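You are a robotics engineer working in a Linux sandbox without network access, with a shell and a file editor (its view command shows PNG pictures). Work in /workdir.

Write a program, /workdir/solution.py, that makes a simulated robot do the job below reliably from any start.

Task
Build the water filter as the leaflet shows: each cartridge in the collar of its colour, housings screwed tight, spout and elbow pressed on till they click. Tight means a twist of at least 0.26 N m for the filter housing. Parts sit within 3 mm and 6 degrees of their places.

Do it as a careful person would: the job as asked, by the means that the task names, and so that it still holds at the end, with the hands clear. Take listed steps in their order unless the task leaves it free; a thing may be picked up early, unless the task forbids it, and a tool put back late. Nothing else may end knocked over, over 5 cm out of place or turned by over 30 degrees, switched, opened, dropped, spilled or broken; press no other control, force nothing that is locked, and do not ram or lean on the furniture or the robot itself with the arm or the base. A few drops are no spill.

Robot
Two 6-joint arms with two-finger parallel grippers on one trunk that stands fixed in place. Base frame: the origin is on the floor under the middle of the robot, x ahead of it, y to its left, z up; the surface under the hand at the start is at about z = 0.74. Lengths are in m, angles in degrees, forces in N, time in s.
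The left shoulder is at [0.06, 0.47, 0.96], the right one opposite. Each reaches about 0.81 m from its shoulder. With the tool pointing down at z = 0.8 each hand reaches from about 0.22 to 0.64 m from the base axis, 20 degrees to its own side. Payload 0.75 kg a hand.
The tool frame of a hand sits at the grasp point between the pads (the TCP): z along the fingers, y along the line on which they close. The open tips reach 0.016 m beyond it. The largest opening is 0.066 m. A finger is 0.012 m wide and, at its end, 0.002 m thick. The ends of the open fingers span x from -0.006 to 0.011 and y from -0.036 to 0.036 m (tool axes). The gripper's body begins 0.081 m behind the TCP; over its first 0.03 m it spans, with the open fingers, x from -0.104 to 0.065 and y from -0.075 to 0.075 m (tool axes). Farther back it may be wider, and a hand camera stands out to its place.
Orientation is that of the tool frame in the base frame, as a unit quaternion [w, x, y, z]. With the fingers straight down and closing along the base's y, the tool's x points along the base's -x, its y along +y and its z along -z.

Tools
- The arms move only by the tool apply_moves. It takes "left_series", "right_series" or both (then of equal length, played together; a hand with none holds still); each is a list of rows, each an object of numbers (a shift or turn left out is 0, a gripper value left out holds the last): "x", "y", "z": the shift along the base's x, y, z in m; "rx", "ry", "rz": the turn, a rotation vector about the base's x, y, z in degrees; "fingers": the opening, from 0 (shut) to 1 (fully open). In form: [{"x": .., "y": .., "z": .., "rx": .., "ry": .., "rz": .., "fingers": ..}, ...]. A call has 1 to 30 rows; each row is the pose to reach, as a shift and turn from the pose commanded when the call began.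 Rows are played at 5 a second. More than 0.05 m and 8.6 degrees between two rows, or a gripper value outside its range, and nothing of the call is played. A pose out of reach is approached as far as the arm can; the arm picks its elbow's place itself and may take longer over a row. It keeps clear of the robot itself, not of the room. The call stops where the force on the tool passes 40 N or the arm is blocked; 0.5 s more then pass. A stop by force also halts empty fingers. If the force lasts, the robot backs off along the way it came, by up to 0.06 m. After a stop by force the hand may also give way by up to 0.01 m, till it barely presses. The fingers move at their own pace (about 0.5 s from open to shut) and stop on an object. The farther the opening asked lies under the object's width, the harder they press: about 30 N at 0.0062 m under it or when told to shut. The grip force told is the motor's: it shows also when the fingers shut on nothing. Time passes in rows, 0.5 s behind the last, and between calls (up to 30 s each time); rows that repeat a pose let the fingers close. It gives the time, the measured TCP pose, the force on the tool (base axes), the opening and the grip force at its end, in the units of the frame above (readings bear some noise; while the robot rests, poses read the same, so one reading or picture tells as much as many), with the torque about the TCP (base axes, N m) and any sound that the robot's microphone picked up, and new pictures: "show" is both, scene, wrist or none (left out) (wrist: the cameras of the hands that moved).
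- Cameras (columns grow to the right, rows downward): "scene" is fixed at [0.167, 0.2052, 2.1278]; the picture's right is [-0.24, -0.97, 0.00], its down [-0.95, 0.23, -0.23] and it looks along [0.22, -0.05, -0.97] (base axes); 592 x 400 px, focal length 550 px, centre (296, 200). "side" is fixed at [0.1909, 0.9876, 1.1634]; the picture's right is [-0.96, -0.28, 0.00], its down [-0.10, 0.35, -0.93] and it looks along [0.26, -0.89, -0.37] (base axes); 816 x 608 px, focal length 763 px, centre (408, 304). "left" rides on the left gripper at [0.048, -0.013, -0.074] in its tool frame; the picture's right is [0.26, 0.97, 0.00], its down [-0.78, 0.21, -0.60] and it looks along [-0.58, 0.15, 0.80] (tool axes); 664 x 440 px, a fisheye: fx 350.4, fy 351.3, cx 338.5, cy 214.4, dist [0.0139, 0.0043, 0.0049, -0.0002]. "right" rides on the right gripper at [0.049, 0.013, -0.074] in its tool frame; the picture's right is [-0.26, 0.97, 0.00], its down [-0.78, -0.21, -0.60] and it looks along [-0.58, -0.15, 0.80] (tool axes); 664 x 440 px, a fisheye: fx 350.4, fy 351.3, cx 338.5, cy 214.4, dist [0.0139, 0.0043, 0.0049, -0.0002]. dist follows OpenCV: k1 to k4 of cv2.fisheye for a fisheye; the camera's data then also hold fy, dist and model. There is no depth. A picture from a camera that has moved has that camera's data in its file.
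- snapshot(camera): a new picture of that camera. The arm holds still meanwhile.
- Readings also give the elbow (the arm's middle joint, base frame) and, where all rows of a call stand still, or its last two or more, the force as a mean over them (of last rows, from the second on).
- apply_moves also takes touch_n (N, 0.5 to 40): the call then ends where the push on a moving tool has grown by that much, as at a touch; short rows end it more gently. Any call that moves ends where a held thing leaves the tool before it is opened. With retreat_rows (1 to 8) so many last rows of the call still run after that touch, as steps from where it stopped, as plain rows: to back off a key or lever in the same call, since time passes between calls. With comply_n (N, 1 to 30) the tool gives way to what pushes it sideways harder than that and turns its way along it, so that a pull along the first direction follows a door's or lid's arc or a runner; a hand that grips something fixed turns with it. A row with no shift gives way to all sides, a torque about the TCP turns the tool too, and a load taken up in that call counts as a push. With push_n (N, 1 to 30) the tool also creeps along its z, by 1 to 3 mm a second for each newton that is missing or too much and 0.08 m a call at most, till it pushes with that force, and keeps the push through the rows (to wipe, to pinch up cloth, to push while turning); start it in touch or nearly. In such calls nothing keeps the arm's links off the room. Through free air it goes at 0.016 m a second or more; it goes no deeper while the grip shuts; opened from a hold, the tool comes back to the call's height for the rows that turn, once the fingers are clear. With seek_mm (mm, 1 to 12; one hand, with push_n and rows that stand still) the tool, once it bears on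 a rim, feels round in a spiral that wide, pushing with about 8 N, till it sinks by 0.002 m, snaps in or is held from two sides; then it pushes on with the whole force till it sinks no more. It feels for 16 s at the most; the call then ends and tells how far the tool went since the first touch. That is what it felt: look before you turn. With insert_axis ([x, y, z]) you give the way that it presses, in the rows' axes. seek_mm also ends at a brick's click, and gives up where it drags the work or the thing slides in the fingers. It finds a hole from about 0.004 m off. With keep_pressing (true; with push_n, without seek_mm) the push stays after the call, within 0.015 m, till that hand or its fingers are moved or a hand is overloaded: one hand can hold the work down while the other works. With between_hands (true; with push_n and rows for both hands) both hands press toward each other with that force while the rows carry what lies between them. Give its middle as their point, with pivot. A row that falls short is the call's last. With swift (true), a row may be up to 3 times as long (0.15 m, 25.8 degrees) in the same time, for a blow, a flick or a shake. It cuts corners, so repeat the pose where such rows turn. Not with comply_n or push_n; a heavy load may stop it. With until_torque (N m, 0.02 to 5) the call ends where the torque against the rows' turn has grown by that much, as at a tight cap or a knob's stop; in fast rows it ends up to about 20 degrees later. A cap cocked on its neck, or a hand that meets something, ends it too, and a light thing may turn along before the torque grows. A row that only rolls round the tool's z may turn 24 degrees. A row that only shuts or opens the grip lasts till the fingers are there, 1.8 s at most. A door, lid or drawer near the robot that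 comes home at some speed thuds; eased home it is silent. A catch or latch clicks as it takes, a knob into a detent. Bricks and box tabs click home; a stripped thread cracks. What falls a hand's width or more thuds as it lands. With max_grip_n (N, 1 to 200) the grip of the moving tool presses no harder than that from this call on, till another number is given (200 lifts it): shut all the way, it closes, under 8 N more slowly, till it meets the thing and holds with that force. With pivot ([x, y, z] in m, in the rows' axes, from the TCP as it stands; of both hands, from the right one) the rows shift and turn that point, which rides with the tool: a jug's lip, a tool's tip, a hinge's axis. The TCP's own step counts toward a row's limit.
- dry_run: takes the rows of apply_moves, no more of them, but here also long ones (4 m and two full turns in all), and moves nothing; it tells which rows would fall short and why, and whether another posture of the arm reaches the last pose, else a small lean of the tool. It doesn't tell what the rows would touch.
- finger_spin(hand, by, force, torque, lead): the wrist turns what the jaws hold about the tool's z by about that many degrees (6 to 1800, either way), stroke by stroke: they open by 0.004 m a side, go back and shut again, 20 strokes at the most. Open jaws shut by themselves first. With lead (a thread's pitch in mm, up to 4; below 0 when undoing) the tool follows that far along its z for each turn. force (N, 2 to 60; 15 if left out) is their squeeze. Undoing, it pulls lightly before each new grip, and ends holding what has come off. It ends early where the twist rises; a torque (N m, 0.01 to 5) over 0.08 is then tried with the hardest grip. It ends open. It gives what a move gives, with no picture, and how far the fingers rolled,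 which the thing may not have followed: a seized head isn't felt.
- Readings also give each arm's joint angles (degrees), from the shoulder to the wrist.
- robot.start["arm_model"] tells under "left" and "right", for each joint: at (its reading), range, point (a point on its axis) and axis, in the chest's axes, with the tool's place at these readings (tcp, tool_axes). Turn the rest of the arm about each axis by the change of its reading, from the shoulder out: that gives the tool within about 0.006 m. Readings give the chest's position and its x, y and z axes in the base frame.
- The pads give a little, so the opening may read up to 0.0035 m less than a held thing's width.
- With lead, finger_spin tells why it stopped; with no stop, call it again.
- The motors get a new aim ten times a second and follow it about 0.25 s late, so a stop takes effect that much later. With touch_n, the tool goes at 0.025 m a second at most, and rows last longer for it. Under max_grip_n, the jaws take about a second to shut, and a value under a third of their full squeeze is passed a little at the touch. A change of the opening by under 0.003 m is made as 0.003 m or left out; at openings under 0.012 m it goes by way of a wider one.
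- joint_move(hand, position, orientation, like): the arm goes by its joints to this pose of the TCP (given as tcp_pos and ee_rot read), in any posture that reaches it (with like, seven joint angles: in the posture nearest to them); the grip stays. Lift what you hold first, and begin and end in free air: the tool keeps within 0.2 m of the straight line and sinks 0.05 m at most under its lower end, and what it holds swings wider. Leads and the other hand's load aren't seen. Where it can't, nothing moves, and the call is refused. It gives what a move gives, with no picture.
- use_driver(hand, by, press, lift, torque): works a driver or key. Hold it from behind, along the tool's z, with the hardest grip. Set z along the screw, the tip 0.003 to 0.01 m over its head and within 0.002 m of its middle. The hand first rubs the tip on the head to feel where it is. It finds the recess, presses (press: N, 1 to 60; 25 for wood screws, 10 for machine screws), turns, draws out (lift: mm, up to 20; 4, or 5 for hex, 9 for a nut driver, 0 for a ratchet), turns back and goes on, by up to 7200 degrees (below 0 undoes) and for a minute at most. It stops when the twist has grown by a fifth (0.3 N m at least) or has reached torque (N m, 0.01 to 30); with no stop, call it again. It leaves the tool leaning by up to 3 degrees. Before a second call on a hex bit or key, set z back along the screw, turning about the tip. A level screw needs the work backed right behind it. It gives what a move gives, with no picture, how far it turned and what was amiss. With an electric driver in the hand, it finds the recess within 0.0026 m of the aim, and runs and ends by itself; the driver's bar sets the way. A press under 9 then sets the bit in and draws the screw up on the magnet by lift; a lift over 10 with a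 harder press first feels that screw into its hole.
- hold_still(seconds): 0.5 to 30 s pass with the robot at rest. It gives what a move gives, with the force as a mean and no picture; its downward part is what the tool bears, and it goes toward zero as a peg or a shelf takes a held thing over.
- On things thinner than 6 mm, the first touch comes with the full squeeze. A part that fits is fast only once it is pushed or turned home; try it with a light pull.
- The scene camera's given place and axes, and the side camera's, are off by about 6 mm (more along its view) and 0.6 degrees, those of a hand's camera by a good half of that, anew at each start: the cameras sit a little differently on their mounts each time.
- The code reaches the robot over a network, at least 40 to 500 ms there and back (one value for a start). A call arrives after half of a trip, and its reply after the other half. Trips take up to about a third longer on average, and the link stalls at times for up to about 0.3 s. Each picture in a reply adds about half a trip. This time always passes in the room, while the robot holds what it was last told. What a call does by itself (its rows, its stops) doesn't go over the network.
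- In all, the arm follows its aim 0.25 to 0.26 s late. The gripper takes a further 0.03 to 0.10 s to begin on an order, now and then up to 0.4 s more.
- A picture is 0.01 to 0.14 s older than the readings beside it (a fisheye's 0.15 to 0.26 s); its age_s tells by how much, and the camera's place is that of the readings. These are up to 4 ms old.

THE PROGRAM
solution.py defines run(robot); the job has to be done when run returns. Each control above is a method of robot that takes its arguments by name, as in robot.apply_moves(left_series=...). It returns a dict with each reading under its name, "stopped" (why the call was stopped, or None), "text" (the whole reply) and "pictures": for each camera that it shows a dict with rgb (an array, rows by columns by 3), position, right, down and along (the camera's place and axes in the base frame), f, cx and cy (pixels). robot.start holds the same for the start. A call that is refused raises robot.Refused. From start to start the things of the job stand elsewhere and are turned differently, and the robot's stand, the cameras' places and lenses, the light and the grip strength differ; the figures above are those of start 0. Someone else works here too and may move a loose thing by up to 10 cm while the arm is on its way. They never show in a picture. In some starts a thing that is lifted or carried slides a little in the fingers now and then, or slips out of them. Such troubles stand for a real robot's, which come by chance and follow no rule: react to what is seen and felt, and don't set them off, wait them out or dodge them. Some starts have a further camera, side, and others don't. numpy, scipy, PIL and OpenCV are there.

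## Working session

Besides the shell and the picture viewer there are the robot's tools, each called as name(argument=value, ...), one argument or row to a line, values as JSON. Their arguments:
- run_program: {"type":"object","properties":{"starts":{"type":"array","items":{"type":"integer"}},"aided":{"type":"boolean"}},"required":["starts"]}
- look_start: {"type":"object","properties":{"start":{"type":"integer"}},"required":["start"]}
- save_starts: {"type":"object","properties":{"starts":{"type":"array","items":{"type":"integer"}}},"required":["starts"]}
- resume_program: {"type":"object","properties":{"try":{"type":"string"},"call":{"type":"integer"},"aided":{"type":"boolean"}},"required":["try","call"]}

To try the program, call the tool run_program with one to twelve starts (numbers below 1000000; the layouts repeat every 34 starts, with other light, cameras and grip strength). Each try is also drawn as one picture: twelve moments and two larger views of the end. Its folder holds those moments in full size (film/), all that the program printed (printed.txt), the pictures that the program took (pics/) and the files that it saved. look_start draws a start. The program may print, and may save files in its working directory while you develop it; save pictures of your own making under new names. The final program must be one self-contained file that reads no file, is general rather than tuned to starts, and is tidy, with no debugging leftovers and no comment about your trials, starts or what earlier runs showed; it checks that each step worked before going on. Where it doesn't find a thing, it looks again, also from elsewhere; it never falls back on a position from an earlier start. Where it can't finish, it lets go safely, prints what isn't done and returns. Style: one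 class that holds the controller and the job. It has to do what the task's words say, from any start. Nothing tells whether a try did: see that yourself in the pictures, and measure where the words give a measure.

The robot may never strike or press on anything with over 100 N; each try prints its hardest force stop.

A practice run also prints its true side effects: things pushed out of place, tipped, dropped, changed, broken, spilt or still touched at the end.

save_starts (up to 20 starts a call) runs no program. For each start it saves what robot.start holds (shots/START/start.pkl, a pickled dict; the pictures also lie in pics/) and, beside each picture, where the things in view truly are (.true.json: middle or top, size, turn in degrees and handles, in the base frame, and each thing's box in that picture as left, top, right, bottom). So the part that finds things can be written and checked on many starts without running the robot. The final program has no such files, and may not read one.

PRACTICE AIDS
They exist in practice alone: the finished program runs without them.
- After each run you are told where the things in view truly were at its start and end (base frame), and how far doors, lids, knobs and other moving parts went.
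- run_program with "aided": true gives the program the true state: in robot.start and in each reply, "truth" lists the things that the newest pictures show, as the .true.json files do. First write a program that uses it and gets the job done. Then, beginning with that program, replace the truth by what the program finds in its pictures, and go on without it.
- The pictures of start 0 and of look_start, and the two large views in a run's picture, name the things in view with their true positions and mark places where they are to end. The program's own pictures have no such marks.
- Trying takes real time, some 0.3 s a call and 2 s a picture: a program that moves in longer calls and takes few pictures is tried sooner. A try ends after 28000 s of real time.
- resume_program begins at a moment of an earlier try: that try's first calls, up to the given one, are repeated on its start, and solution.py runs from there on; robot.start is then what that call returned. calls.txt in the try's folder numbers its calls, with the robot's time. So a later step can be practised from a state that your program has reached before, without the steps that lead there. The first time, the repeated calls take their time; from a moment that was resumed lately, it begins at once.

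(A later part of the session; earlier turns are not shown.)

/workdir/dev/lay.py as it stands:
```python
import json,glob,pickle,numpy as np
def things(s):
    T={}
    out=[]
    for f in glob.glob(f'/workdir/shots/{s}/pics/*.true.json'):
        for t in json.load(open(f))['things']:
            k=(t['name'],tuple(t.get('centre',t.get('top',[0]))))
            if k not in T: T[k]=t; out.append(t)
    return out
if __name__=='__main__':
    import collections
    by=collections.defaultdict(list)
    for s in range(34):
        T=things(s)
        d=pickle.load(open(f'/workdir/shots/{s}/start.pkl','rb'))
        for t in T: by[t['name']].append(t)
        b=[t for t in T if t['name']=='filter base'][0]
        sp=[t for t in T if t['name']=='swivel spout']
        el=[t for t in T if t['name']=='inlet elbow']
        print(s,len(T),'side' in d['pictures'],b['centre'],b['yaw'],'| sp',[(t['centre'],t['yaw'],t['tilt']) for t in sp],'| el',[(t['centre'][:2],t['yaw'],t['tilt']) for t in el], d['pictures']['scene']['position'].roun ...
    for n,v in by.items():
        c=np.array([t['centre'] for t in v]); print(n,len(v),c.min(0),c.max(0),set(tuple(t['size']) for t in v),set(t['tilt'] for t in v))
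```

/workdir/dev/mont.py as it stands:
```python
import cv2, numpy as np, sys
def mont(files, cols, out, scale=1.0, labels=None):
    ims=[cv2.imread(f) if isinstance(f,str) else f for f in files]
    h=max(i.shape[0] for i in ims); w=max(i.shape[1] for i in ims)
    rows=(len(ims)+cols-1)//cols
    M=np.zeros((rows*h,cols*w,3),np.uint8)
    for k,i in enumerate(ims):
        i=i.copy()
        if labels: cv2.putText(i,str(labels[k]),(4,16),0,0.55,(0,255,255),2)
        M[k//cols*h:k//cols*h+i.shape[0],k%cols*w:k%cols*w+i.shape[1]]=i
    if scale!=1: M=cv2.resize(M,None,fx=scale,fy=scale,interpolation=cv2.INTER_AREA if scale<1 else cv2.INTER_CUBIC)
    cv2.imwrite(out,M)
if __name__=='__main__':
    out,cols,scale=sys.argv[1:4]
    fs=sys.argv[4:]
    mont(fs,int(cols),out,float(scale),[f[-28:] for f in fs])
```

View /workdir/runs/003_start3/pics/000_side.png

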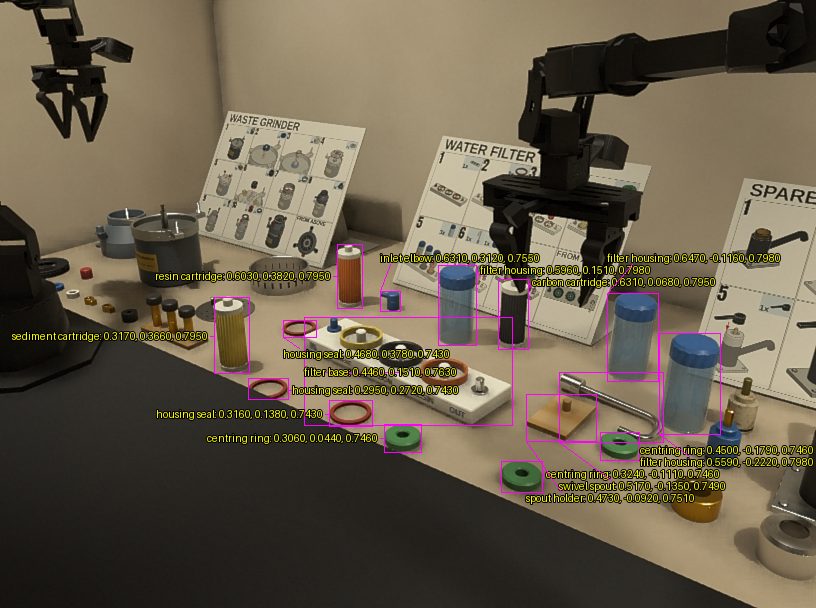

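```bash
cd /workdir; cat > dev/rect.py <<'E'
import pickle,numpy as np,cv2,sys
sys.path.insert(0,'/workdir/dev')
from mont import mont
def proj(c,P):
    d=P-c['position']; x=d@c['right']; y=d@c['down']; z=d@c['along']
    if c.get('model')=='fisheye':
        r=np.hypot(x,y); th=np.arctan2(r,z); k=c['dist']; td=th*(1+k[0]*th**2+k[1]*th**4+k[2]*th**6+k[3]*th**8)
        return np.stack([c['cx']+c['f']*td*x/r,c['cy']+c['fy']*td*y/r],-1)
    return np.stack([c['cx']+c['f']*x/z,c['cy']+c['f']*y/z],-1)
def top(c,z=0.745,res=0.0016,x0=0.8,x1=0.2,y0=0.58,y1=-0.38):
    xs=np.arange(x0,x1,-res); ys=np.arange(y0,y1,-res)
    X,Y=np.meshgrid(xs,ys,indexing='ij'); P=np.stack([X,Y,np.full_like(X,z)],-1)
    uv=proj(c,P).astype(np.float32)
    return cv2.remap(c['rgb'][...,::-1],uv[...,0],uv[...,1],cv2.INTER_CUBIC)
if __name__=='__main__':
    for k,ss in enumerate([range(10,22),range(22,34)]):
        ims=[top(pickle.load(open(f'shots/{s}/start.pkl','rb'))['pictures']['scene']) for s in ss]
        mont(ims,3,f'dev/m{k}.png',1,list(ss))
E
python3 dev/rect.py
```

```text
(no output)
```

View /workdir/dev/m0.png

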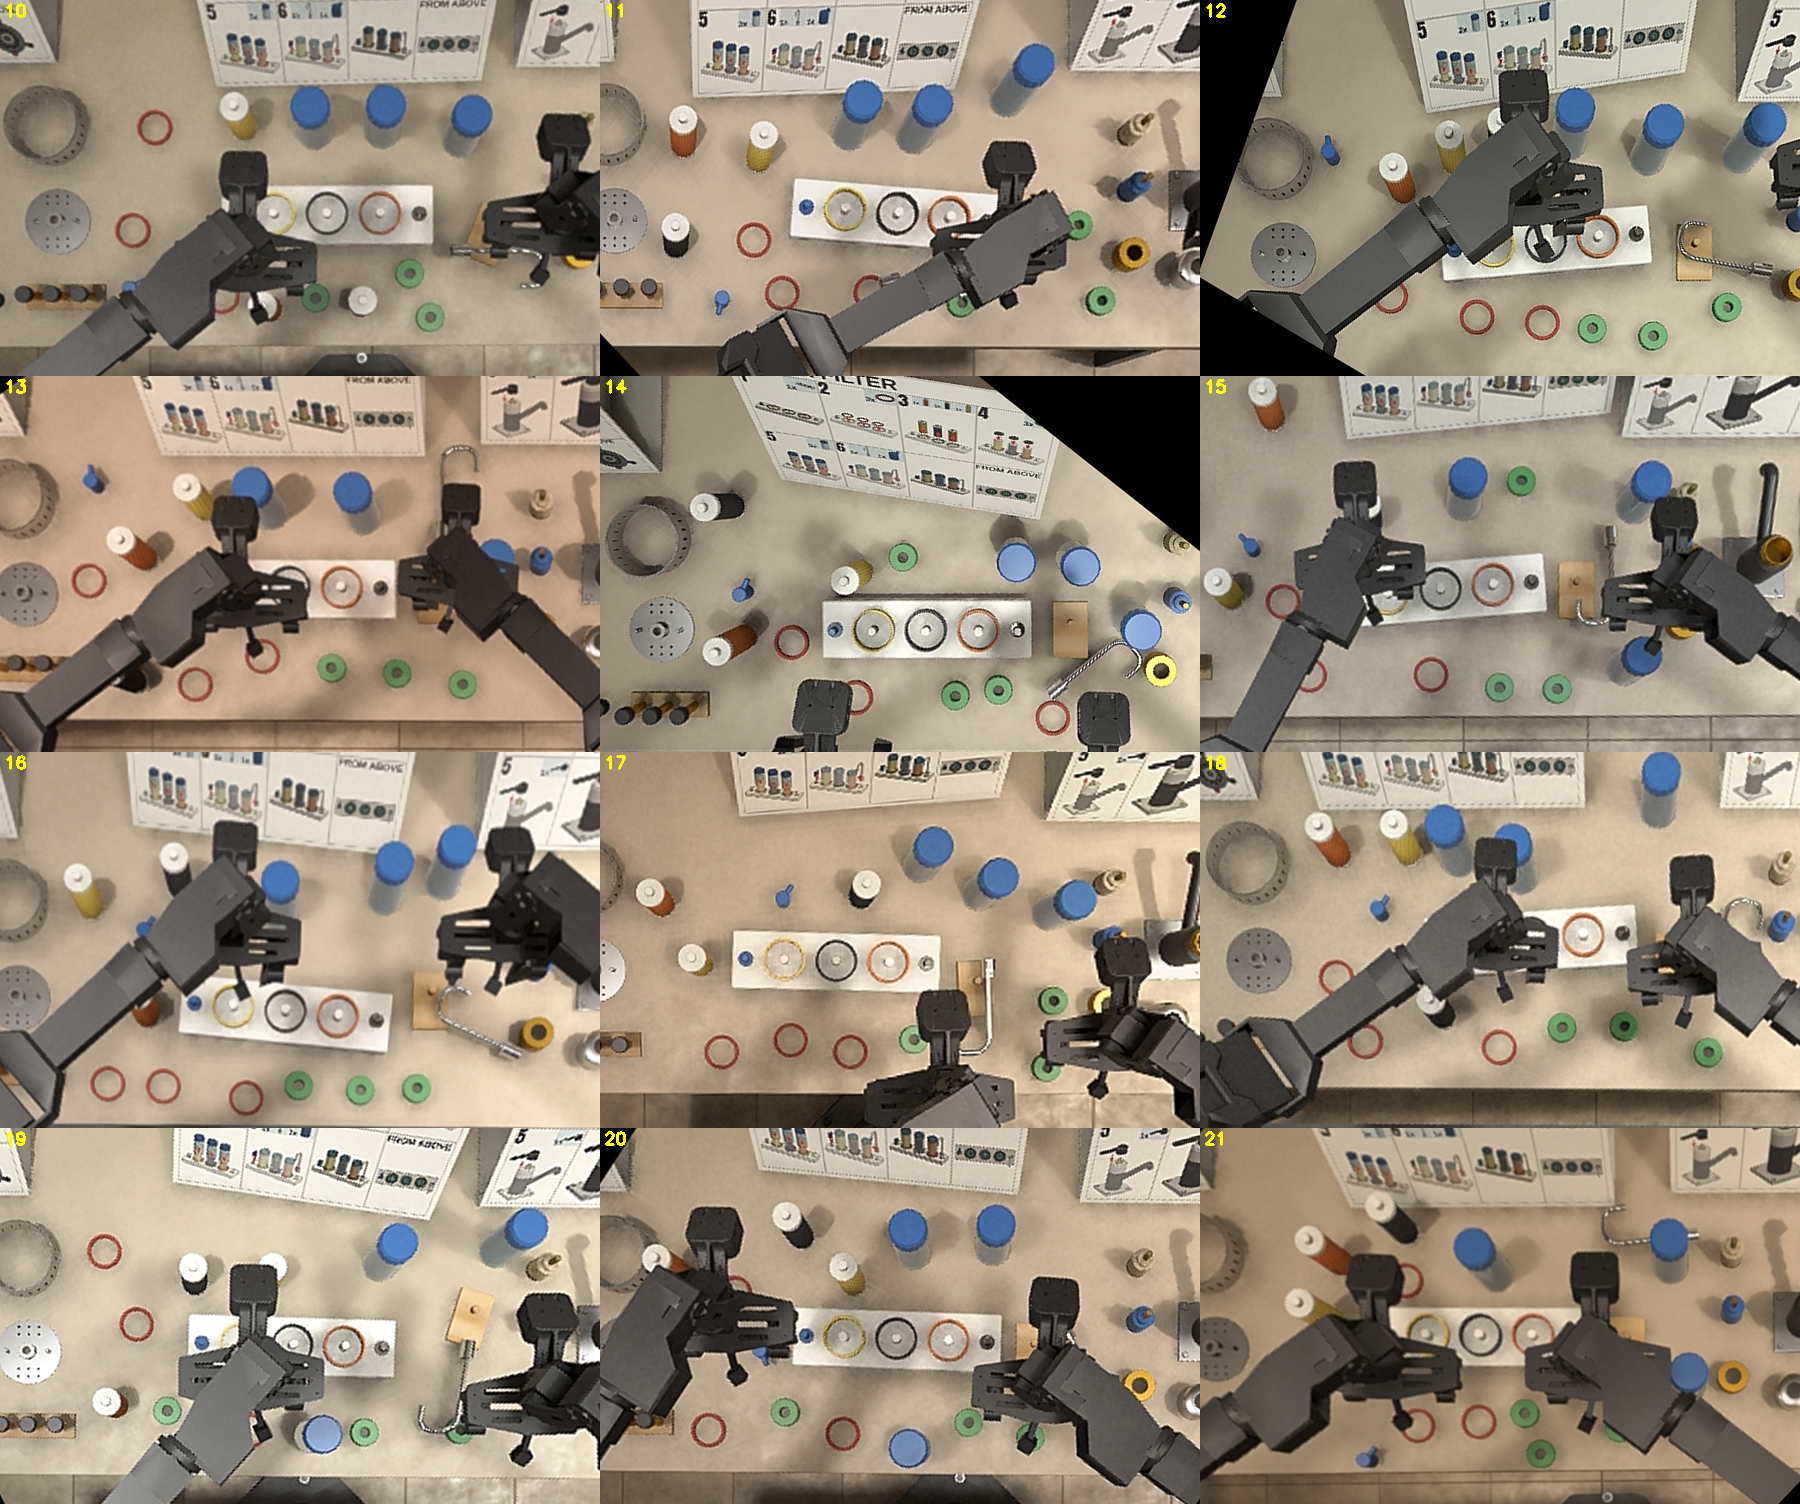

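View /workdir/dev/m1.png

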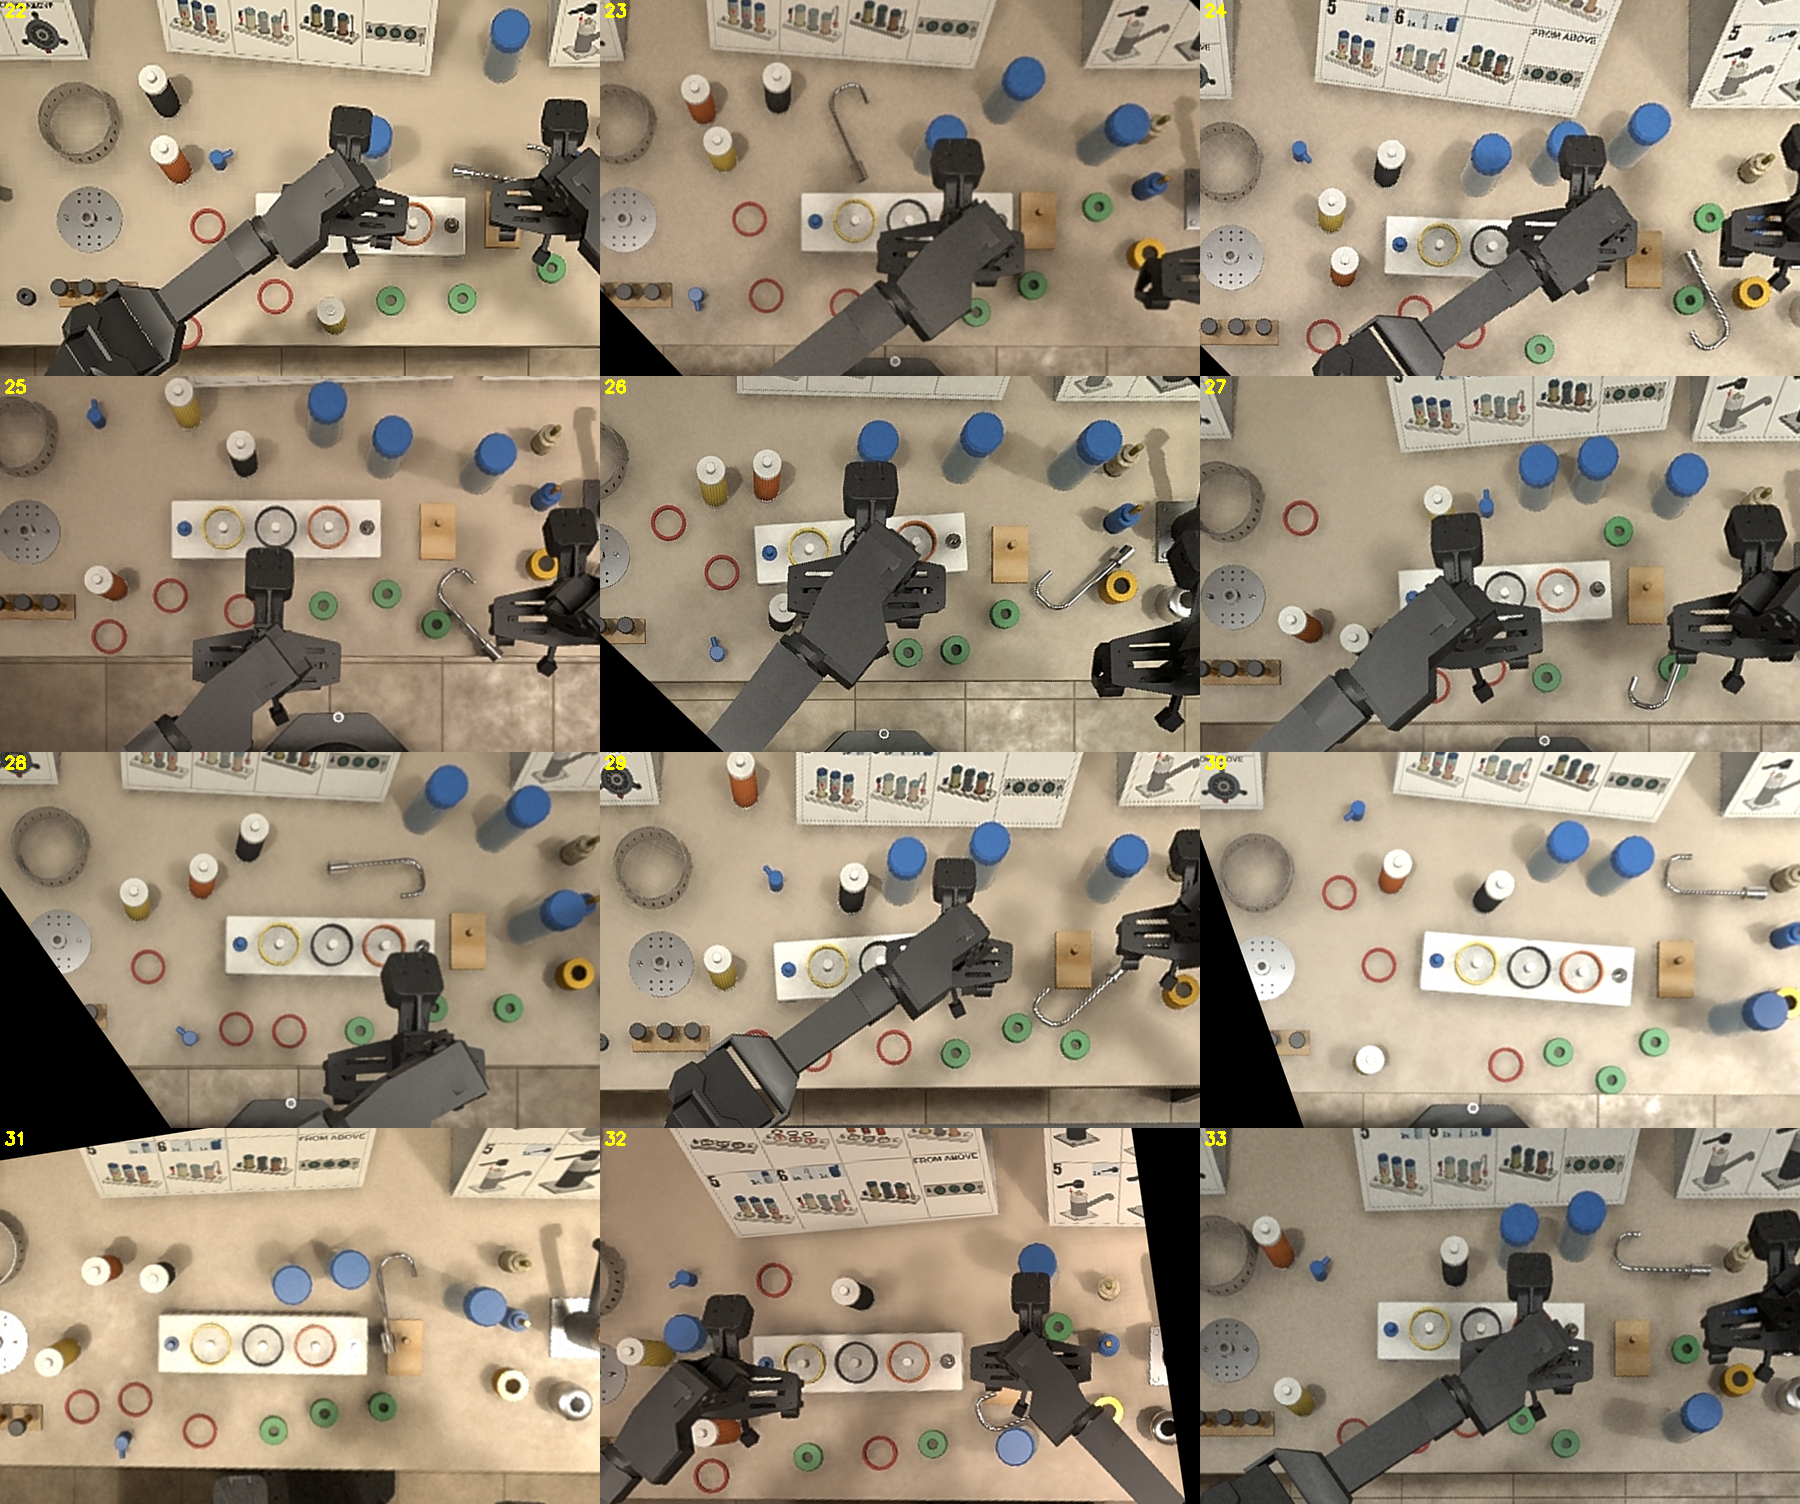

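```bash
cd /workdir; cat > dev/reach.py <<'E'
import sys; sys.path.insert(0,'dev')
from lay import *
def tilt(p,side,R=0.595):
    r=np.hypot(p[0]-0.06,p[1]-0.47*side); z=p[2]-0.96
    for t in range(0,100):
        a=np.radians(t)
        if np.hypot(r-0.2*np.sin(a),z+0.2*np.cos(a))<R: return t
    return -1
def tt(p,z): return '%d/%d'%(tilt([p[0],p[1],z],1),tilt([p[0],p[1],z],-1))
for s in range(34):
    T=things(s); b=[t for t in T if t['name']=='filter base'][0]
    a=np.radians(b['yaw']); u=np.array([np.cos(a),np.sin(a),0]); c=np.array(b['centre'])
    g=lambda n,z:' '.join(tt(t['centre'],z) for t in T if n in t['name'])
    print(s,'col',*[tt(c+u*k*0.083,0.875) for k in(-1,0,1)],'out',tt(c+u*0.145,0.8),'|H',g('filter housing',0.845),'|C',g('cartridge',0.83),'|R',g('centring',0.75),'|S',g('seal',0.75),'|E',g('elbow',0.76),'|Sp',g('swivel',0.76))
E
python3 dev/reach.py | sed 's/-1/X/g'
```

```text
0 col 0/X 0/62 3/35 out 12/19 |H 15/X 42/45 X/24 |C 0/X 0/X 11/X |R 0/3 58/0 0/0 |S 0/X 0/X 0/X |E 0/X |Sp 0/40
1 col 0/35 0/14 1/0 out 13/0 |H 12/22 X/0 65/5 |C 2/X 0/53 0/X |R 0/26 0/0 X/0 |S 0/X 0/X 0/0 |E 0/X |Sp 51/0
2 col 0/60 0/34 6/15 out 17/0 |H 0/X 39/48 X/0 |C 0/X 0/X 0/X |R 0/23 0/0 60/0 |S 0/X 0/58 0/X |E 0/X |Sp 41/0
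3 col 0/X 0/45 0/21 out 0/3 |H 10/X X/0 X/28 |C 0/X 32/X 0/X |R 60/0 0/0 13/0 |S 0/X 0/X 0/19 |E 0/X |Sp 59/0
4 col 0/62 0/34 3/15 out 14/0 |H X/2 18/X X/29 |C 0/X 33/30 6/X |R 0/4 55/0 0/0 |S 0/X 0/35 0/X |E 0/X |Sp 46/0
5 col 0/X 0/54 0/30 out 0/13 |H 0/X 20/60 36/20 |C 0/X 0/X 0/X |R 31/0 0/5 4/0 |S 0/X 0/X 0/45 |E 0/X |Sp 7/0
6 col 0/X 0/44 13/24 out 23/8 |H 0/X X/43 60/36 |C 10/X 2/X 0/X |R 0/16 0/0 24/0 |S 0/X 0/58 32/X |E 0/X |Sp X/0
7 col 0/62 0/34 3/15 out 14/0 |H 15/64 40/43 X/34 |C 0/X 2/X 0/X |R 0/10 0/0 9/0 |S 0/X 0/X 0/64 |E 0/X |Sp 58/17
8 col 0/X 0/47 0/23 out 0/5 |H 5/65 20/27 X/17 |C 0/X 1/X 0/X |R 0/0 23/0 0/0 |S 0/X 0/X 0/19 |E 3/X |Sp 50/0
9 col 0/X 0/53 0/29 out 2/12 |H 15/76 36/43 27/0 |C 0/X 0/X 0/X |R 0/0 0/0 3/0 |S 0/X 0/X 0/X |E 0/X |Sp X/8
10 col 0/43 0/22 14/4 out 26/0 |H 20/58 43/30 X/6 |C 4/X 0/0 0/23 |R 0/5 7/0 7/0 |S 0/54 0/X 0/X |E 0/X |Sp 53/0
11 col 0/56 0/30 5/10 out 15/0 |H 23/50 8/X X/33 |C 0/X 0/X 0/X |R 0/0 59/0 X/0 |S 0/X 0/X 0/19 |E 0/X |Sp 0/0
12 col 0/24 0/6 16/0 out 31/0 |H 37/29 X/1 X/0 |C 0/X 12/52 0/X |R 0/0 18/0 X/0 |S 0/X 0/15 0/0 |E 0/X |Sp X/0
13 col 0/62 0/34 3/15 out 14/0 |H 7/X 32/32 X/0 |C 0/X 0/X 0/X |R 0/0 0/0 25/0 |S 0/X 0/X 0/30 |E 0/X |Sp X/12
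14 col 0/35 0/14 5/0 out 17/0 |H 38/4 78/0 X/0 |C 0/62 0/X 0/X |R 0/0 0/0 0/44 |S 0/X 0/28 14/0 |E 0/X |Sp 45/0
15 col 0/X 0/62 0/36 out 0/19 |H 7/X 11/0 70/14 |C 0/X 0/X 21/X |R 29/X 0/8 0/0 |S 0/X 0/44 0/X |E 0/X |Sp 19/0
16 col 0/47 0/22 0/1 out 0/0 |H 0/56 40/21 X/11 |C 0/X 0/X 0/X |R 0/1 0/0 2/0 |S 0/X 0/23 0/X |E 0/X |Sp 46/0
17 col 0/X 0/68 0/37 out 0/19 |H 74/0 31/63 40/25 |C 0/X 2/X 0/X |R 36/0 18/0 0/5 |S 0/X 0/X 0/30 |E 0/X |Sp 0/0
18 col 0/45 1/25 20/8 out 33/0 |H 11/X 20/54 X/36 |C 3/X 0/43 0/X |R 0/0 10/0 47/0 |S 0/X 0/X 0/11 |E 0/X |Sp X/0
19 col 0/68 0/37 2/17 out 13/0 |H 0/5 44/31 X/8 |C 1/X 0/X 0/X |R 0/X 0/0 27/0 |S 0/X 0/X 0/33 |E 0/58 |Sp 29/0
20 col 0/61 0/34 6/14 out 17/0 |H 25/66 0/1 56/32 |C 0/X 5/X 0/X |R 0/X 0/0 12/0 |S 0/X 0/X 0/35 |E 0/X |Sp 50/0
21 col 0/64 0/35 4/15 out 15/0 |H 12/54 54/0 X/0 |C 0/X 8/X 0/X |R 0/0 10/0 0/0 |S 0/X 0/49 0/16 |E 0/X |Sp X/20
22 col 0/27 4/7 22/0 out 36/0 |H 27/22 X/0 X/28 |C 0/0 0/X 0/X |R 0/0 25/0 X/0 |S 0/X 0/22 0/X |E 0/X |Sp X/0
23 col 0/52 0/28 5/9 out 16/0 |H 16/38 68/34 X/0 |C 0/X 3/X 0/X |R X/0 0/0 15/0 |S 0/X 0/33 0/X |E 0/X |Sp 5/X
24 col 0/61 0/32 0/11 out 1/0 |H 0/64 18/33 54/15 |C 0/X 0/X 0/X |R 0/0 X/0 38/0 |S 0/X 0/60 0/22 |E 0/X |Sp 41/0
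25 col 0/X 2/70 16/40 out 26/24 |H 61/X 72/49 X/17 |C 31/X 19/X 0/X |R 0/17 13/0 25/0 |S 0/X 0/X 0/61 |E 24/X |Sp 49/0
26 col 0/X 0/68 2/39 out 11/23 |H 17/X 47/54 X/18 |C 0/X 0/X 0/X |R 0/11 0/0 11/0 |S 0/X 0/X 0/51 |E 0/X |Sp 66/0
27 col 0/57 0/32 3/13 out 15/0 |H 30/58 52/38 X/10 |C 0/X 0/X 0/X |R 45/10 0/0 28/0 |S 0/X 0/45 0/20 |E 10/X |Sp 23/0
28 col 0/50 3/27 20/9 out 32/0 |H X/22 X/48 X/0 |C 0/X 17/X 0/X |R 0/0 22/0 X/0 |S 0/X 0/48 0/19 |E 0/X |Sp 44/32
29 col 0/78 0/40 0/20 out 5/4 |H 10/61 39/32 X/0 |C 0/X 0/X 21/X |R 0/0 6/0 28/0 |S 0/X 0/58 0/13 |E 0/X |Sp 43/0
30 col 0/47 0/24 8/4 out 19/0 |H 34/53 51/25 72/0 |C 0/X 2/74 0/X |R 0/0 0/0 20/0 |S 0/X 0/X 0/7 |E 14/X |Sp X/0
31 col 0/X 0/49 0/26 out 3/9 |H 5/62 25/42 72/0 |C 0/X 0/X 0/X |R 0/0 0/2 0/20 |S 0/X 0/X 0/X |E 0/X |Sp 33/8
32 col 0/X 0/43 0/21 out 0/4 |H 0/X 72/6 7/0 |C 0/X 0/72 0/X |R 0/0 0/51 57/0 |S 0/X 0/X 0/13 |E 0/X |Sp 14/0
33 col 0/X 0/42 3/21 out 13/5 |H 24/60 50/37 38/0 |C 0/X 0/X 0/X |R 0/1 X/0 0/0 |S 0/X 0/53 0/25 |E 0/X |Sp X/8
```

```bash
cd /workdir; cat > dev/base0.py <<'E'
import numpy as np, pickle, time, cv2
from scipy.spatial.transform import Rotation as Rot
np.set_printoptions(precision=4,suppress=True,linewidth=200)
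DOWN=np.diag([-1.,1,-1])
def rz(a): return Rot.from_euler('z',a,degrees=True).as_matrix()
def ry(a): return Rot.from_euler('y',a,degrees=True).as_matrix()
def rx(a): return Rot.from_euler('x',a,degrees=True).as_matrix()
def tool(yaw=0,tilt=0,az=None):
    az=yaw if az is None else az
    return rz(az)@ry(-tilt)@rz(yaw-az)@DOWN
class B:
    def __init__(s,robot):
        s.r=robot; s.last=robot.start; s.log=[]; s.n=0
    def pose(s,h):
        q=s.last[h+'_ee_rot']
        return np.array(s.last[h+'_tcp_pos']),Rot.from_quat([q[1],q[2],q[3],q[0]]).as_matrix()
    def call(s,name,**kw):
        t=time.time()
        r=getattr(s.r,name)(**kw)
        if 'left_tcp_pos' in r or 'right_tcp_pos' in r: s.last={**s.last,**r}
        s.log.append((name,kw,{k:v for k,v in r.items() if k!='pictures'},time.time()-t))
        return r
    def move(s,h,p=None,R=None,fingers=None,step=0.04,turn=8,hold=0,**kw):
        p0,R0=s.pose(h)
        d=np.zeros(3) if p is None else np.array(p)-p0
        w=np.zeros(3) if R is None else Rot.from_matrix(R@R0.T).as_rotvec(degrees=True)
        return s.rel(h,d,w,fingers,step,turn,hold,**kw)
    def rel(s,h,d=(0,0,0),w=(0,0,0),fingers=None,step=0.04,turn=8,hold=0,**kw):
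        d=np.array(d,float); w=np.array(w,float)
        n=max(1,int(np.ceil(max(np.linalg.norm(d)/step,np.linalg.norm(w)/turn))))
        rows=[]
        for k in list(range(1,n+1))+[n]*hold:
            row=dict(zip(('x','y','z','rx','ry','rz'),map(float,np.r_[d,w]*k/n)))
            if fingers is not None: row['fingers']=float(fingers)
            rows.append(row)
        return s.call('apply_moves',**{h+'_series':rows},**kw)
    def err(s,h,p,R):
        p0,R0=s.pose(h)
        return (p0-p)*1000,Rot.from_matrix(R0@R.T).as_rotvec(degrees=True)
    def snap(s,cam,tag=''):
        r=s.call('snapshot',camera=cam)
        c=dict(r['pictures'][cam]); c['state']={k:v for k,v in s.last.items() if k not in('pictures','arm_model')}; c['truth']=r.get('truth'); c['cam']=cam
        pickle.dump(c,open(f'v{s.n:03d}_{cam}_{tag}.pkl','wb')); s.n+=1
        return c
    def save(s): pickle.dump(s.log,open('log.pkl','wb'))
E
cat > dev/e1.py <<'E'
def run(robot):
    b=B(robot)
    print([a for a in dir(robot) if not a.startswith('_')])
    try:
        def go(h,p,R,n=2,**kw):
            for i in range(n):
                r=b.move(h,p,R,**kw); print(h,p,i,*b.err(h,p,R),r[h+'_contact_force'],r['stopped'],r['clock'])
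            return r
        r=go('left',[0.45,0.16,0.95],tool(0),3); print(r['text']); print(r.keys())
        b.snap('left','a')
        print(b.log[-1][2]['text'][:1500],b.log[-1][2].keys())
        go('left',[0.49,0.2,0.86],tool(0),3); b.snap('left','b')
        go('left',[0.50,0.243,0.82],tool(0),3); b.snap('left','c'); b.snap('side','c')
        b.rel('left',fingers=0); b.snap('left','shut'); b.snap('side','c')
        b.rel('left',fingers=0.5); b.snap('left','half')
        b.rel('left',fingers=1)
        for d in ([.001,0,0],[.001,0,0],[.001,0,0],[.001,0,0],[-.001,0,0],[-.001,0,0],[-.001,0,0],[-.001,0,0],[0,0,.002],[0,0,.002],[0,0,.002],[0,0,.002],[0,0,.002],[0,0,-.002],[0,0,-.002],[0,0,-.002],[0,0,-.002],[0,0,-.002]):
            r=b.rel('left',d); print(d,r['left_tcp_pos'],r['left_joint angles'],r['left_contact_force'])
        go('left',[0.50,0.243,0.97],tool(0),1)
        go('left',[0.62,0.22,1.0],tool(-10,20),2); b.snap('left','leaf')
        go('left',[0.68,0.15,0.94],tool(-15,40),2); b.snap('left','leaf')
        go('left',[0.45,0.25,0.99],tool(0),1)
        go('left',[0.47,0.2,0.92],tool(-90),2); b.snap('left','d'); b.snap('side','d')
        go('left',[0.47,0.2,0.92],tool(60),2); b.snap('left','e')
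        go('left',[0.3,0.47,1.0],tool(0),1)
        go('right',[0.42,0.0,0.92],tool(50),2); b.snap('right','f')
        go('right',[0.46,0.02,0.84],tool(50,10),2); b.snap('right','g')
        go('right',[0.3,-0.4,1.0],tool(0),1); b.snap('scene')
        r=robot.dry_run(left_series=[dict(x=0.5)]); print(r)
    finally:
        b.save(); print([(l[0],round(l[3],1)) for l in b.log])
E
cat dev/base0.py dev/e1.py > solution.py
```

```text
(no output)
```

run_program(
  starts=[0],
  aided=true,
)

```text
start 0: the program ran to its end; ended at 55 s after 62 calls; force stops 0; side effects: none; picture: runs/004_start0/film.png
truly, at the start (base frame, m): filter base middle [0.503, 0.16, 0.763], turned -90.0 degrees; housing seal middle [0.327, 0.452, 0.743], turned 111.0 degrees; sediment cartridge middle [0.405, 0.302, 0.795], turned -4.0 degrees; centring ring middle [0.375, 0.043, 0.746], turned 58.0 degrees; housing seal middle [0.599, 0.497, 0.743], turned 178.0 degrees; carbon cartridge middle [0.343, 0.302, 0.795], turned -14.0 degrees; centring ring middle [0.483, -0.155, 0.746], turned 77.0 degrees; housing seal middle [0.447, 0.44, 0.743], turned 61.0 degrees; resin cartridge middle [0.657, 0.275, 0.795], turned 30.0 degrees; centring ring middle [0.358, -0.034, 0.746], turned 64.0 degrees; filter housing middle [0.63, 0.181, 0.798], turned -70.0 degrees; filter housing middle [0.62, 0.006, 0.798], turned 48.0 degrees; filter housing middle [0.639, -0.134, 0.798], turned 41.0 degrees; inlet elbow middle [0.563, 0.398, 0.755], turned 92.0 degrees; swivel spout middle [0.363, 0.184, 0.749], turned -128.0 degrees; knurled clamp nut middle [0.443, -0.235, 0.753], turned -90.0 degrees
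truly, at the end (base frame, m): filter base middle [0.503, 0.16, 0.763], turned -90.0 degrees; housing seal middle [0.327, 0.452, 0.743], turned 111.0 degrees; sediment cartridge middle [0.405, 0.302, 0.795], turned -4.0 degrees; centring ring middle [0.375, 0.043, 0.746], turned 58.0 degrees; housing seal middle [0.599, 0.497, 0.743], turned 178.0 degrees; carbon cartridge middle [0.343, 0.302, 0.795], turned -14.0 degrees; centring ring middle [0.483, -0.155, 0.746], turned 77.0 degrees; housing seal middle [0.447, 0.44, 0.743], turned 61.0 degrees; resin cartridge middle [0.657, 0.275, 0.795], turned 30.0 degrees; centring ring middle [0.358, -0.034, 0.746], turned 64.0 degrees; filter housing middle [0.63, 0.181, 0.798], turned -70.0 degrees; filter housing middle [0.62, 0.006, 0.798], turned 48.0 degrees; filter housing middle [0.639, -0.134, 0.798], turned 41.0 degrees; inlet elbow middle [0.563, 0.398, 0.755], turned 92.0 degrees; swivel spout middle [0.363, 0.184, 0.749], turned -128.0 degrees; tall thumb nut middle [0.378, 0.533, 0.775], turned -90.0 degrees
_top_z': [0.74, 0.746]}, {'name': 'resin cartridge', 'centre': [0.657, 0.275, 0.795], 'size': [0.041, 0.041, 0.111], 'yaw': 30.0, 'tilt': 0, 'foot_top_z': [0.74, 0.851]}, {'name': 'centring ring', 'centre': [0.358, -0.034, 0.746], 'size': [0.046, 0.046, 0.012], 'yaw': 64.0, 'tilt': 0, 'foot_top_z': [0.74, 0.752]}, {'name': 'filter housing', 'centre': [0.63, 0.181, 0.798], 'size': [0.056, 0.056, 0.117], 'yaw': -70.0, 'tilt': 0, 'foot_top_z': [0.74, 0.857]}, {'name': 'filter housing', 'centre': [0.62, 0.006, 0.798], 'size': [0.056, 0.056, 0.117], 'yaw': 48.0, 'tilt': 0, 'foot_top_z': [0.74, 0.857]}, {'name': 'filter housing', 'centre': [0.639, -0.134, 0.798], 'size': [0.056, 0.056, 0.117], 'yaw': 41.0, 'tilt':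 0, 'foot_top_z': [0.74, 0.857]}, {'name': 'inlet elbow', 'centre': [0.563, 0.398, 0.755], 'size': [0.023, 0.038, 0.03], 'yaw': 92.0, 'tilt': 0, 'foot_top_z': [0.74, 0.77]}, {'name': 'swivel spout', 'centre': [0.363, 0.184, 0.749], 'size': [0.023, 0.073, 0.156], 'yaw': -128.0, 'tilt': 93, 'foot_top_z': [0.733, 0.765]}, {'name': 'tall thumb nut', 'centre': [0.378, 0.533, 0.775], 'size': [0.025, 0.025, 0.054], 'yaw': -90.0, 'tilt': 0, 'foot_top_z': [0.748, 0.802]}], 'pictures': {}}
[('apply_moves', 1.1), ('apply_moves', 0.6), ('apply_moves', 0.6), ('snapshot', 1.8), ('apply_moves', 0.9), ('apply_moves', 0.7), ('apply_moves', 1.1), ('snapshot', 1.6), ('apply_moves', 0.9), ('apply_moves', 0.7), ('apply_moves', 0.7), ('snapshot', 1.7), ('snapshot', 1.2), ('apply_moves', 1.0), ('snapshot', 1.7), ('snapshot', 1.3), ('apply_moves', 0.8), ('snapshot', 1.5), ('apply_moves', 0.8), ('apply_moves', 0.7), ('apply_moves', 0.8), ('apply_moves', 0.7), ('apply_moves', 0.8), ('apply_moves', 1.2), ('apply_moves', 0.8), ('apply_moves', 0.8), ('apply_moves', 0.8), ('apply_moves', 0.6), ('apply_moves', 0.7), ('apply_moves', 0.8), ('apply_moves', 1.1), ('apply_moves', 0.7), ('apply_moves', 0.7), ('apply_moves', 0.7), ('apply_moves', 0.6), ('apply_moves', 0.7), ('apply_moves', 0.6), ('apply_moves', 1.4), ('apply_moves', 1.0), ('apply_moves', 0.6), ('snapshot', 1.6), ('apply_moves', 1.0), ('apply_moves', 1.1), ('snapshot', 1.4), ('apply_moves', 1.5), ('apply_moves', 2.2), ('apply_moves', 1.2), ('snapshot', 1.7), ('snapshot', 1.4), ('apply_moves', 4.0), ('apply_moves', 1.2), ('snapshot', 1.7), ('apply_moves', 1.8), ('apply_moves', 1.5), ('apply_moves', 1.0), ('snapshot', 1.5), ('apply_moves', 0.9), ('apply_moves', 0.6), ('snapshot', 1.7), ('apply_moves', 2.3), ('snapshot', 1.1)]
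```

```bash
cd /workdir; ls runs/004_start0 runs/004_start0/pics | head -80 | tr '\n' ' '; cut -c1-420 runs/004_start0/printed.txt | head -90; head -5 runs/004_start0/calls.txt | cut -c1-300
```

```text
runs/004_start0: calls.txt film film.png log.pkl pics printed.txt solution.py v000_left_a.pkl v001_left_b.pkl v002_left_c.pkl v003_side_c.pkl v004_left_shut.pkl v005_side_c.pkl v006_left_half.pkl v007_left_leaf.pkl v008_left_leaf.pkl v009_left_d.pkl v010_side_d.pkl v011_left_e.pkl v012_right_f.pkl v013_right_g.pkl v014_scene_.pkl  runs/004_start0/pics: 000_left.json 000_left.png 000_right.json 000_right.png 000_scene.json 000_scene.png 000_side.json 000_side.png 004_left.json 004_left.png 009_left.json 009_left.png 013_left.json 013_left.png 014_side.json 014_side.png 016_left.json 016_left.png 018_side.json 018_side.png 020_left.json 020_left.png 046_left.json 046_left.png 050_left.json 050_left.png 055_left.json 055_left.png 056_side.json 056_side.png 060_left.json 060_left.png 065_right.json 065_right.png 068_right.json 068_right.png 071_scene.json 071_scene.png ['Refused', 'start']
left [0.45, 0.16, 0.95] 0 [-3.9  0.3  1.1] [-0.1146  0.4584  0.2292] [-10.4, 7.8, -2.3] None 1.4
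left [0.45, 0.16, 0.95] 1 [-1.4 -0.5 -0.8] [-0.2292  0.      0.    ] [-10.8, 8.0, -1.8] None 2.2
left [0.45, 0.16, 0.95] 2 [ 0.2 -1.6 -0.6] [-0.3438 -0.1146 -0.2292] [-10.4, 7.6, -3.5] None 3.0
clock: 3.0
left_tcp_pos: [0.4502, 0.1584, 0.9494]
left_ee_rot: [0.001, 0.002, 1.0, -0.003]
left_contact_force: [-10.4, 7.6, -3.5]
left_moment: [-0.08, -0.06, 0.12]
left_grip_width: 0.066
left_grip_force: 0.0
left_joint angles: [38.5, 30.0, 0.0, 67.9, 0.2, 81.9, 38.2]
left_elbow: [0.2181, 0.3448, 1.19]
right_tcp_pos: [0.3138, -0.1632, 1.0326]
right_ee_rot: [-0.007, -0.002, 1.0, -0.009]
right_contact_force: [-1.8, -2.4, -1.5]
right_moment: [0.08, -0.01, -0.02]
right_grip_width: 0.066
right_grip_force: 0.0
right_joint angles: [50.4, 8.5, 0.0, 84.5, 0.0, 88.3, 50.1]
right_elbow: [0.126, -0.3908, 1.248]
left joints allow a turn about the tool's z of: [210.0, -130.0]
chest position: [-0.0001, -0.0002, 0.9599]
chest axes: [[1.0, 0.0, 0.0], [0.0, 1.0, 0.0], [0.0, 0.0, 1.0]]
dict_keys(['stopped', 'text', 'clock', 'left_tcp_pos', 'left_ee_rot', 'left_contact_force', 'left_moment', 'left_grip_width', 'left_grip_force', 'left_joint angles', 'left_elbow', 'right_tcp_pos', 'right_ee_rot', 'right_contact_force', 'right_moment', 'right_grip_width', 'right_grip_force', 'right_joint angles', 'right_elbow', "left joints allow a turn about the tool's z of", 'chest position', 'chest axes', 'truth', 
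taken dict_keys(['stopped', 'text', 'taken', 'truth'])
left [0.49, 0.2, 0.86] 0 [5.8 2.8 6.8] [-0.2292 -0.4584  0.2292] [1.7, -0.8, 3.0] None 4.3
left [0.49, 0.2, 0.86] 1 [ 1.6  2.2 -0.5] [ 0.     -0.2292 -0.2292] [2.0, -0.3, 2.5] None 5.1
left [0.49, 0.2, 0.86] 2 [-1.1  0.6 -2.3] [ 0.1146  0.1146 -0.3438] [3.9, -1.3, 3.2] None 5.9
left [0.5, 0.243, 0.82] 0 [-0.8 -4.1  1.7] [0.1146 0.2292 0.573 ] [1.2, -1.5, 3.5] None 7.0
left [0.5, 0.243, 0.82] 1 [-2.5 -1.8 -3.6] [ 0.      0.1146 -0.2292] [3.6, -3.3, 0.8] None 7.8
left [0.5, 0.243, 0.82] 2 [-2.3  1.7 -3.5] [ 0.2292  0.573  -0.2292] [-2.4, -0.4, -0.5] None 8.6
[0.001, 0, 0] [0.4982, 0.2451, 0.8166] [27.1, 37.9, 0.0, 80.9, 0.2, 61.8, 26.8] [-4.8, 1.6, 1.0]
[0.001, 0, 0] [0.4984, 0.245, 0.8168] [27.1, 37.9, 0.0, 80.8, 0.2, 61.8, 26.8] [-5.1, 1.4, 0.1]
[0.001, 0, 0] [0.4986, 0.245, 0.8173] [27.1, 37.9, 0.0, 80.7, 0.2, 62.0, 26.7] [-9.7, 3.6, 0.4]
[0.001, 0, 0] [0.4997, 0.2445, 0.8185] [27.1, 37.9, 0.0, 80.4, 0.2, 62.2, 26.7] [-10.2, 4.3, 0.3]
[-0.001, 0, 0] [0.5001, 0.245, 0.8186] [27.0, 37.9, 0.0, 80.3, 0.2, 62.2, 26.6] [-5.9, 2.4, 1.5]
[-0.001, 0, 0] [0.5007, 0.2448, 0.8185] [27.0, 37.9, 0.0, 80.3, 0.2, 62.0, 26.6] [0.3, -0.3, -0.2]
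[-0.001, 0, 0] [0.5009, 0.2447, 0.8184] [27.0, 37.9, 0.0, 80.4, 0.2, 61.9, 26.6] [4.3, -2.3, 0.5]
[-0.001, 0, 0] [0.4999, 0.2452, 0.8177] [27.0, 37.9, 0.0, 80.5, 0.2, 61.9, 26.6] [6.8, -4.2, -0.2]
[0, 0, 0.002] [0.4997, 0.2454, 0.8175] [27.0, 37.9, 0.0, 80.6, 0.2, 61.9, 26.6] [4.4, -2.7, -1.9]
[0, 0, 0.002] [0.4988, 0.2458, 0.8168] [27.0, 37.9, 0.0, 80.7, 0.2, 62.0, 26.6] [9.3, -5.8, -3.1]
[0, 0, 0.002] [0.4976, 0.2465, 0.8169] [27.0, 37.9, 0.0, 80.7, 0.2, 62.3, 26.6] [5.2, -1.5, -3.0]
[0, 0, 0.002] [0.497, 0.2469, 0.8171] [27.0, 37.8, 0.0, 80.7, 0.2, 62.5, 26.6] [6.0, -3.4, -4.4]
[0, 0, 0.002] [0.4961, 0.2472, 0.8178] [27.0, 37.8, 0.0, 80.7, 0.2, 62.9, 26.6] [5.5, -3.7, -5.4]
[0, 0, -0.002] [0.4958, 0.2474, 0.818] [27.0, 37.7, 0.0, 80.7, 0.2, 63.0, 26.6] [2.0, -0.5, -2.8]
[0, 0, -0.002] [0.4966, 0.247, 0.8182] [27.0, 37.7, 0.0, 80.7, 0.2, 62.8, 26.6] [1.5, -0.5, -1.7]
[0, 0, -0.002] [0.4977, 0.2466, 0.8183] [27.0, 37.7, 0.0, 80.7, 0.2, 62.4, 26.6] [2.2, -1.0, -1.8]
[0, 0, -0.002] [0.4991, 0.2458, 0.8184] [27.0, 37.7, 0.0, 80.7, 0.2, 62.0, 26.6] [3.4, -3.7, 0.5]
[0, 0, -0.002] [0.4994, 0.2456, 0.8183] [27.0, 37.7, 0.0, 80.7, 0.2, 61.8, 26.6] [1.6, -2.5, 1.0]
left [0.5, 0.243, 0.97] 0 [  1.6   1.  -12.5] [0.5729 1.375  0.1146] [-0.2, -0.2, -3.8] None 28.1
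left [0.62, 0.22, 1.0] 0 [-3.  -4.2  7.1] [-0.6582 -0.1917 -0.2547] [-17.1, 8.5, -4.7] None 29.5
left [0.62, 0.22, 1.0] 1 [ 2.1 -0.8  1.4] [-0.0113 -0.3413 -0.0116] [-18.3, 8.3, -6.7] None 30.3
left [0.68, 0.15, 0.94] 0 [ 0.5  3.4 -3.3] [ 0.138   0.1143 -0.1194] [-6.3, 3.1, 1.1] None 31.7
left [0.68, 0.15, 0.94] 1 [ 1.1  3.1 -2.1] [ 0.0121 -0.0172 -0.1673] [-16.8, 10.5, -1.2] None 32.5
left [0.45, 0.25, 0.99] 0 [ 1.9 -8.   4. ] [ 0.4584 -0.9167 -0.1146] [10.6, -6.1, 1.2] None 34.6
left [0.47, 0.2, 0.92] 0 [-4.   9.6  5.9] [-0.2431  2.0257  1.4585] [-9.4, 6.5, -1.9] None 37.6
left [0.47, 0.2, 0.92] 1 [-1.  -1.2 -0.3] [-0.2431  0.4052 -0.3242] [-10.7, 7.4, -0.9] None 38.4
left [0.47, 0.2, 0.92] 0 [-0.4 -3.3 -0.3] [ 1.9806  2.0697 -1.1781] [-10.4, 6.0, -0.2] None 43.2
left [0.47, 0.2, 0.92] 1 [ 1.3 -2.2 -7.5] [0.664  0.9126 0.0015] [11.6, -8.1, -0.4] None 44.0
left [0.3, 0.47, 1.0] 0 [ 3.4 -1.3 12.1] [-2.1769  0.9166  0.802 ] [5.8, -0.5, 2.2] None 46.6
right [0.42, 0.0, 0.92] 0 [ -1.8 -11.5   2.9] [ 0.3326  0.9137 -2.9708] [-6.1, -7.6, 0.8] None 48.8
right [0.42, 0.0, 0.92] 1 [ -1.8 -11.2   0.6] [ 0.1319  1.073  -2.9708] [-4.5, -6.0, 0.6] None 49.6
right [0.46, 0.02, 0.84] 0 [-9.6  2.9  1.5] [0.1156 0.1251 1.189 ] [-3.6, -4.3, 2.1] None 51.0
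right [0.46, 0.02, 0.84] 1 [ 0.1 -0.3 -3. ] [-0.4333 -0.2238  0.571 ] [-10.9, -12.3, 0.7] None 51.9
right [0.3, -0.4, 1.0] 0 [7.7 6.1 8.6] [-0.2292 -1.0313 -0.5729] [5.8, 3.3, 2.0] None 55.2
{'stopped': None, 'text': 'left hand would fall short: row 1 (row 1: the arm is stretched; short by 0.194 m and 0.0 degrees; no clear posture reaches the last pose from here)', 'left hand would fall short': 'row 1 (row 1: the arm is stretched; short by 0.194 m and 0.0 degrees; no clear posture reaches the last pose from here)', 'truth': [{'name': 'filter base', 'centre': [0.503, 0.16, 0.763], 'size': [0.33, 0.092, 0.
[('apply_moves', 1.1), ('apply_moves', 0.6), ('apply_moves', 0.6), ('snapshot', 1.8), ('apply_moves', 0.9), ('apply_moves', 0.7), ('apply_moves', 1.1), ('snapshot', 1.6), ('apply_moves', 0.9), ('apply_moves', 0.7), ('apply_moves', 0.7), ('snapshot', 1.7), ('snapshot', 1.2), ('apply_moves', 1.0), ('snapshot', 1.7), ('snapshot', 1.3), ('apply_moves', 0.8), ('snapshot', 1.5), ('apply_moves', 0.8), ('apply_moves', 0.7), 
1 1.4 s apply_moves
2 2.2 s apply_moves
3 3.0 s apply_moves
4 3.1 s snapshot
5 4.3 s apply_moves
```

```bash
cd /workdir; P=runs/004_start0/pics; python3 dev/mont.py dev/m1.png 3 1 $P/{004_left,009_left,013_left,016_left,020_left,055_left,060_left,065_right,068_right}.png; python3 -c "
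import cv2,numpy as np
a=[cv2.resize(cv2.imread('$P/%s.png'%n)[::-1,::-1],None,fx=1.5,fy=1.5,interpolation=cv2.INTER_CUBIC) for n in('046_left','050_left')]
cv2.imwrite('dev/a.png',np.hstack(a))"; python3 dev/mont.py dev/m0.png 2 1 $P/{014_side,056_side}.png
```

```text
(no output)
```

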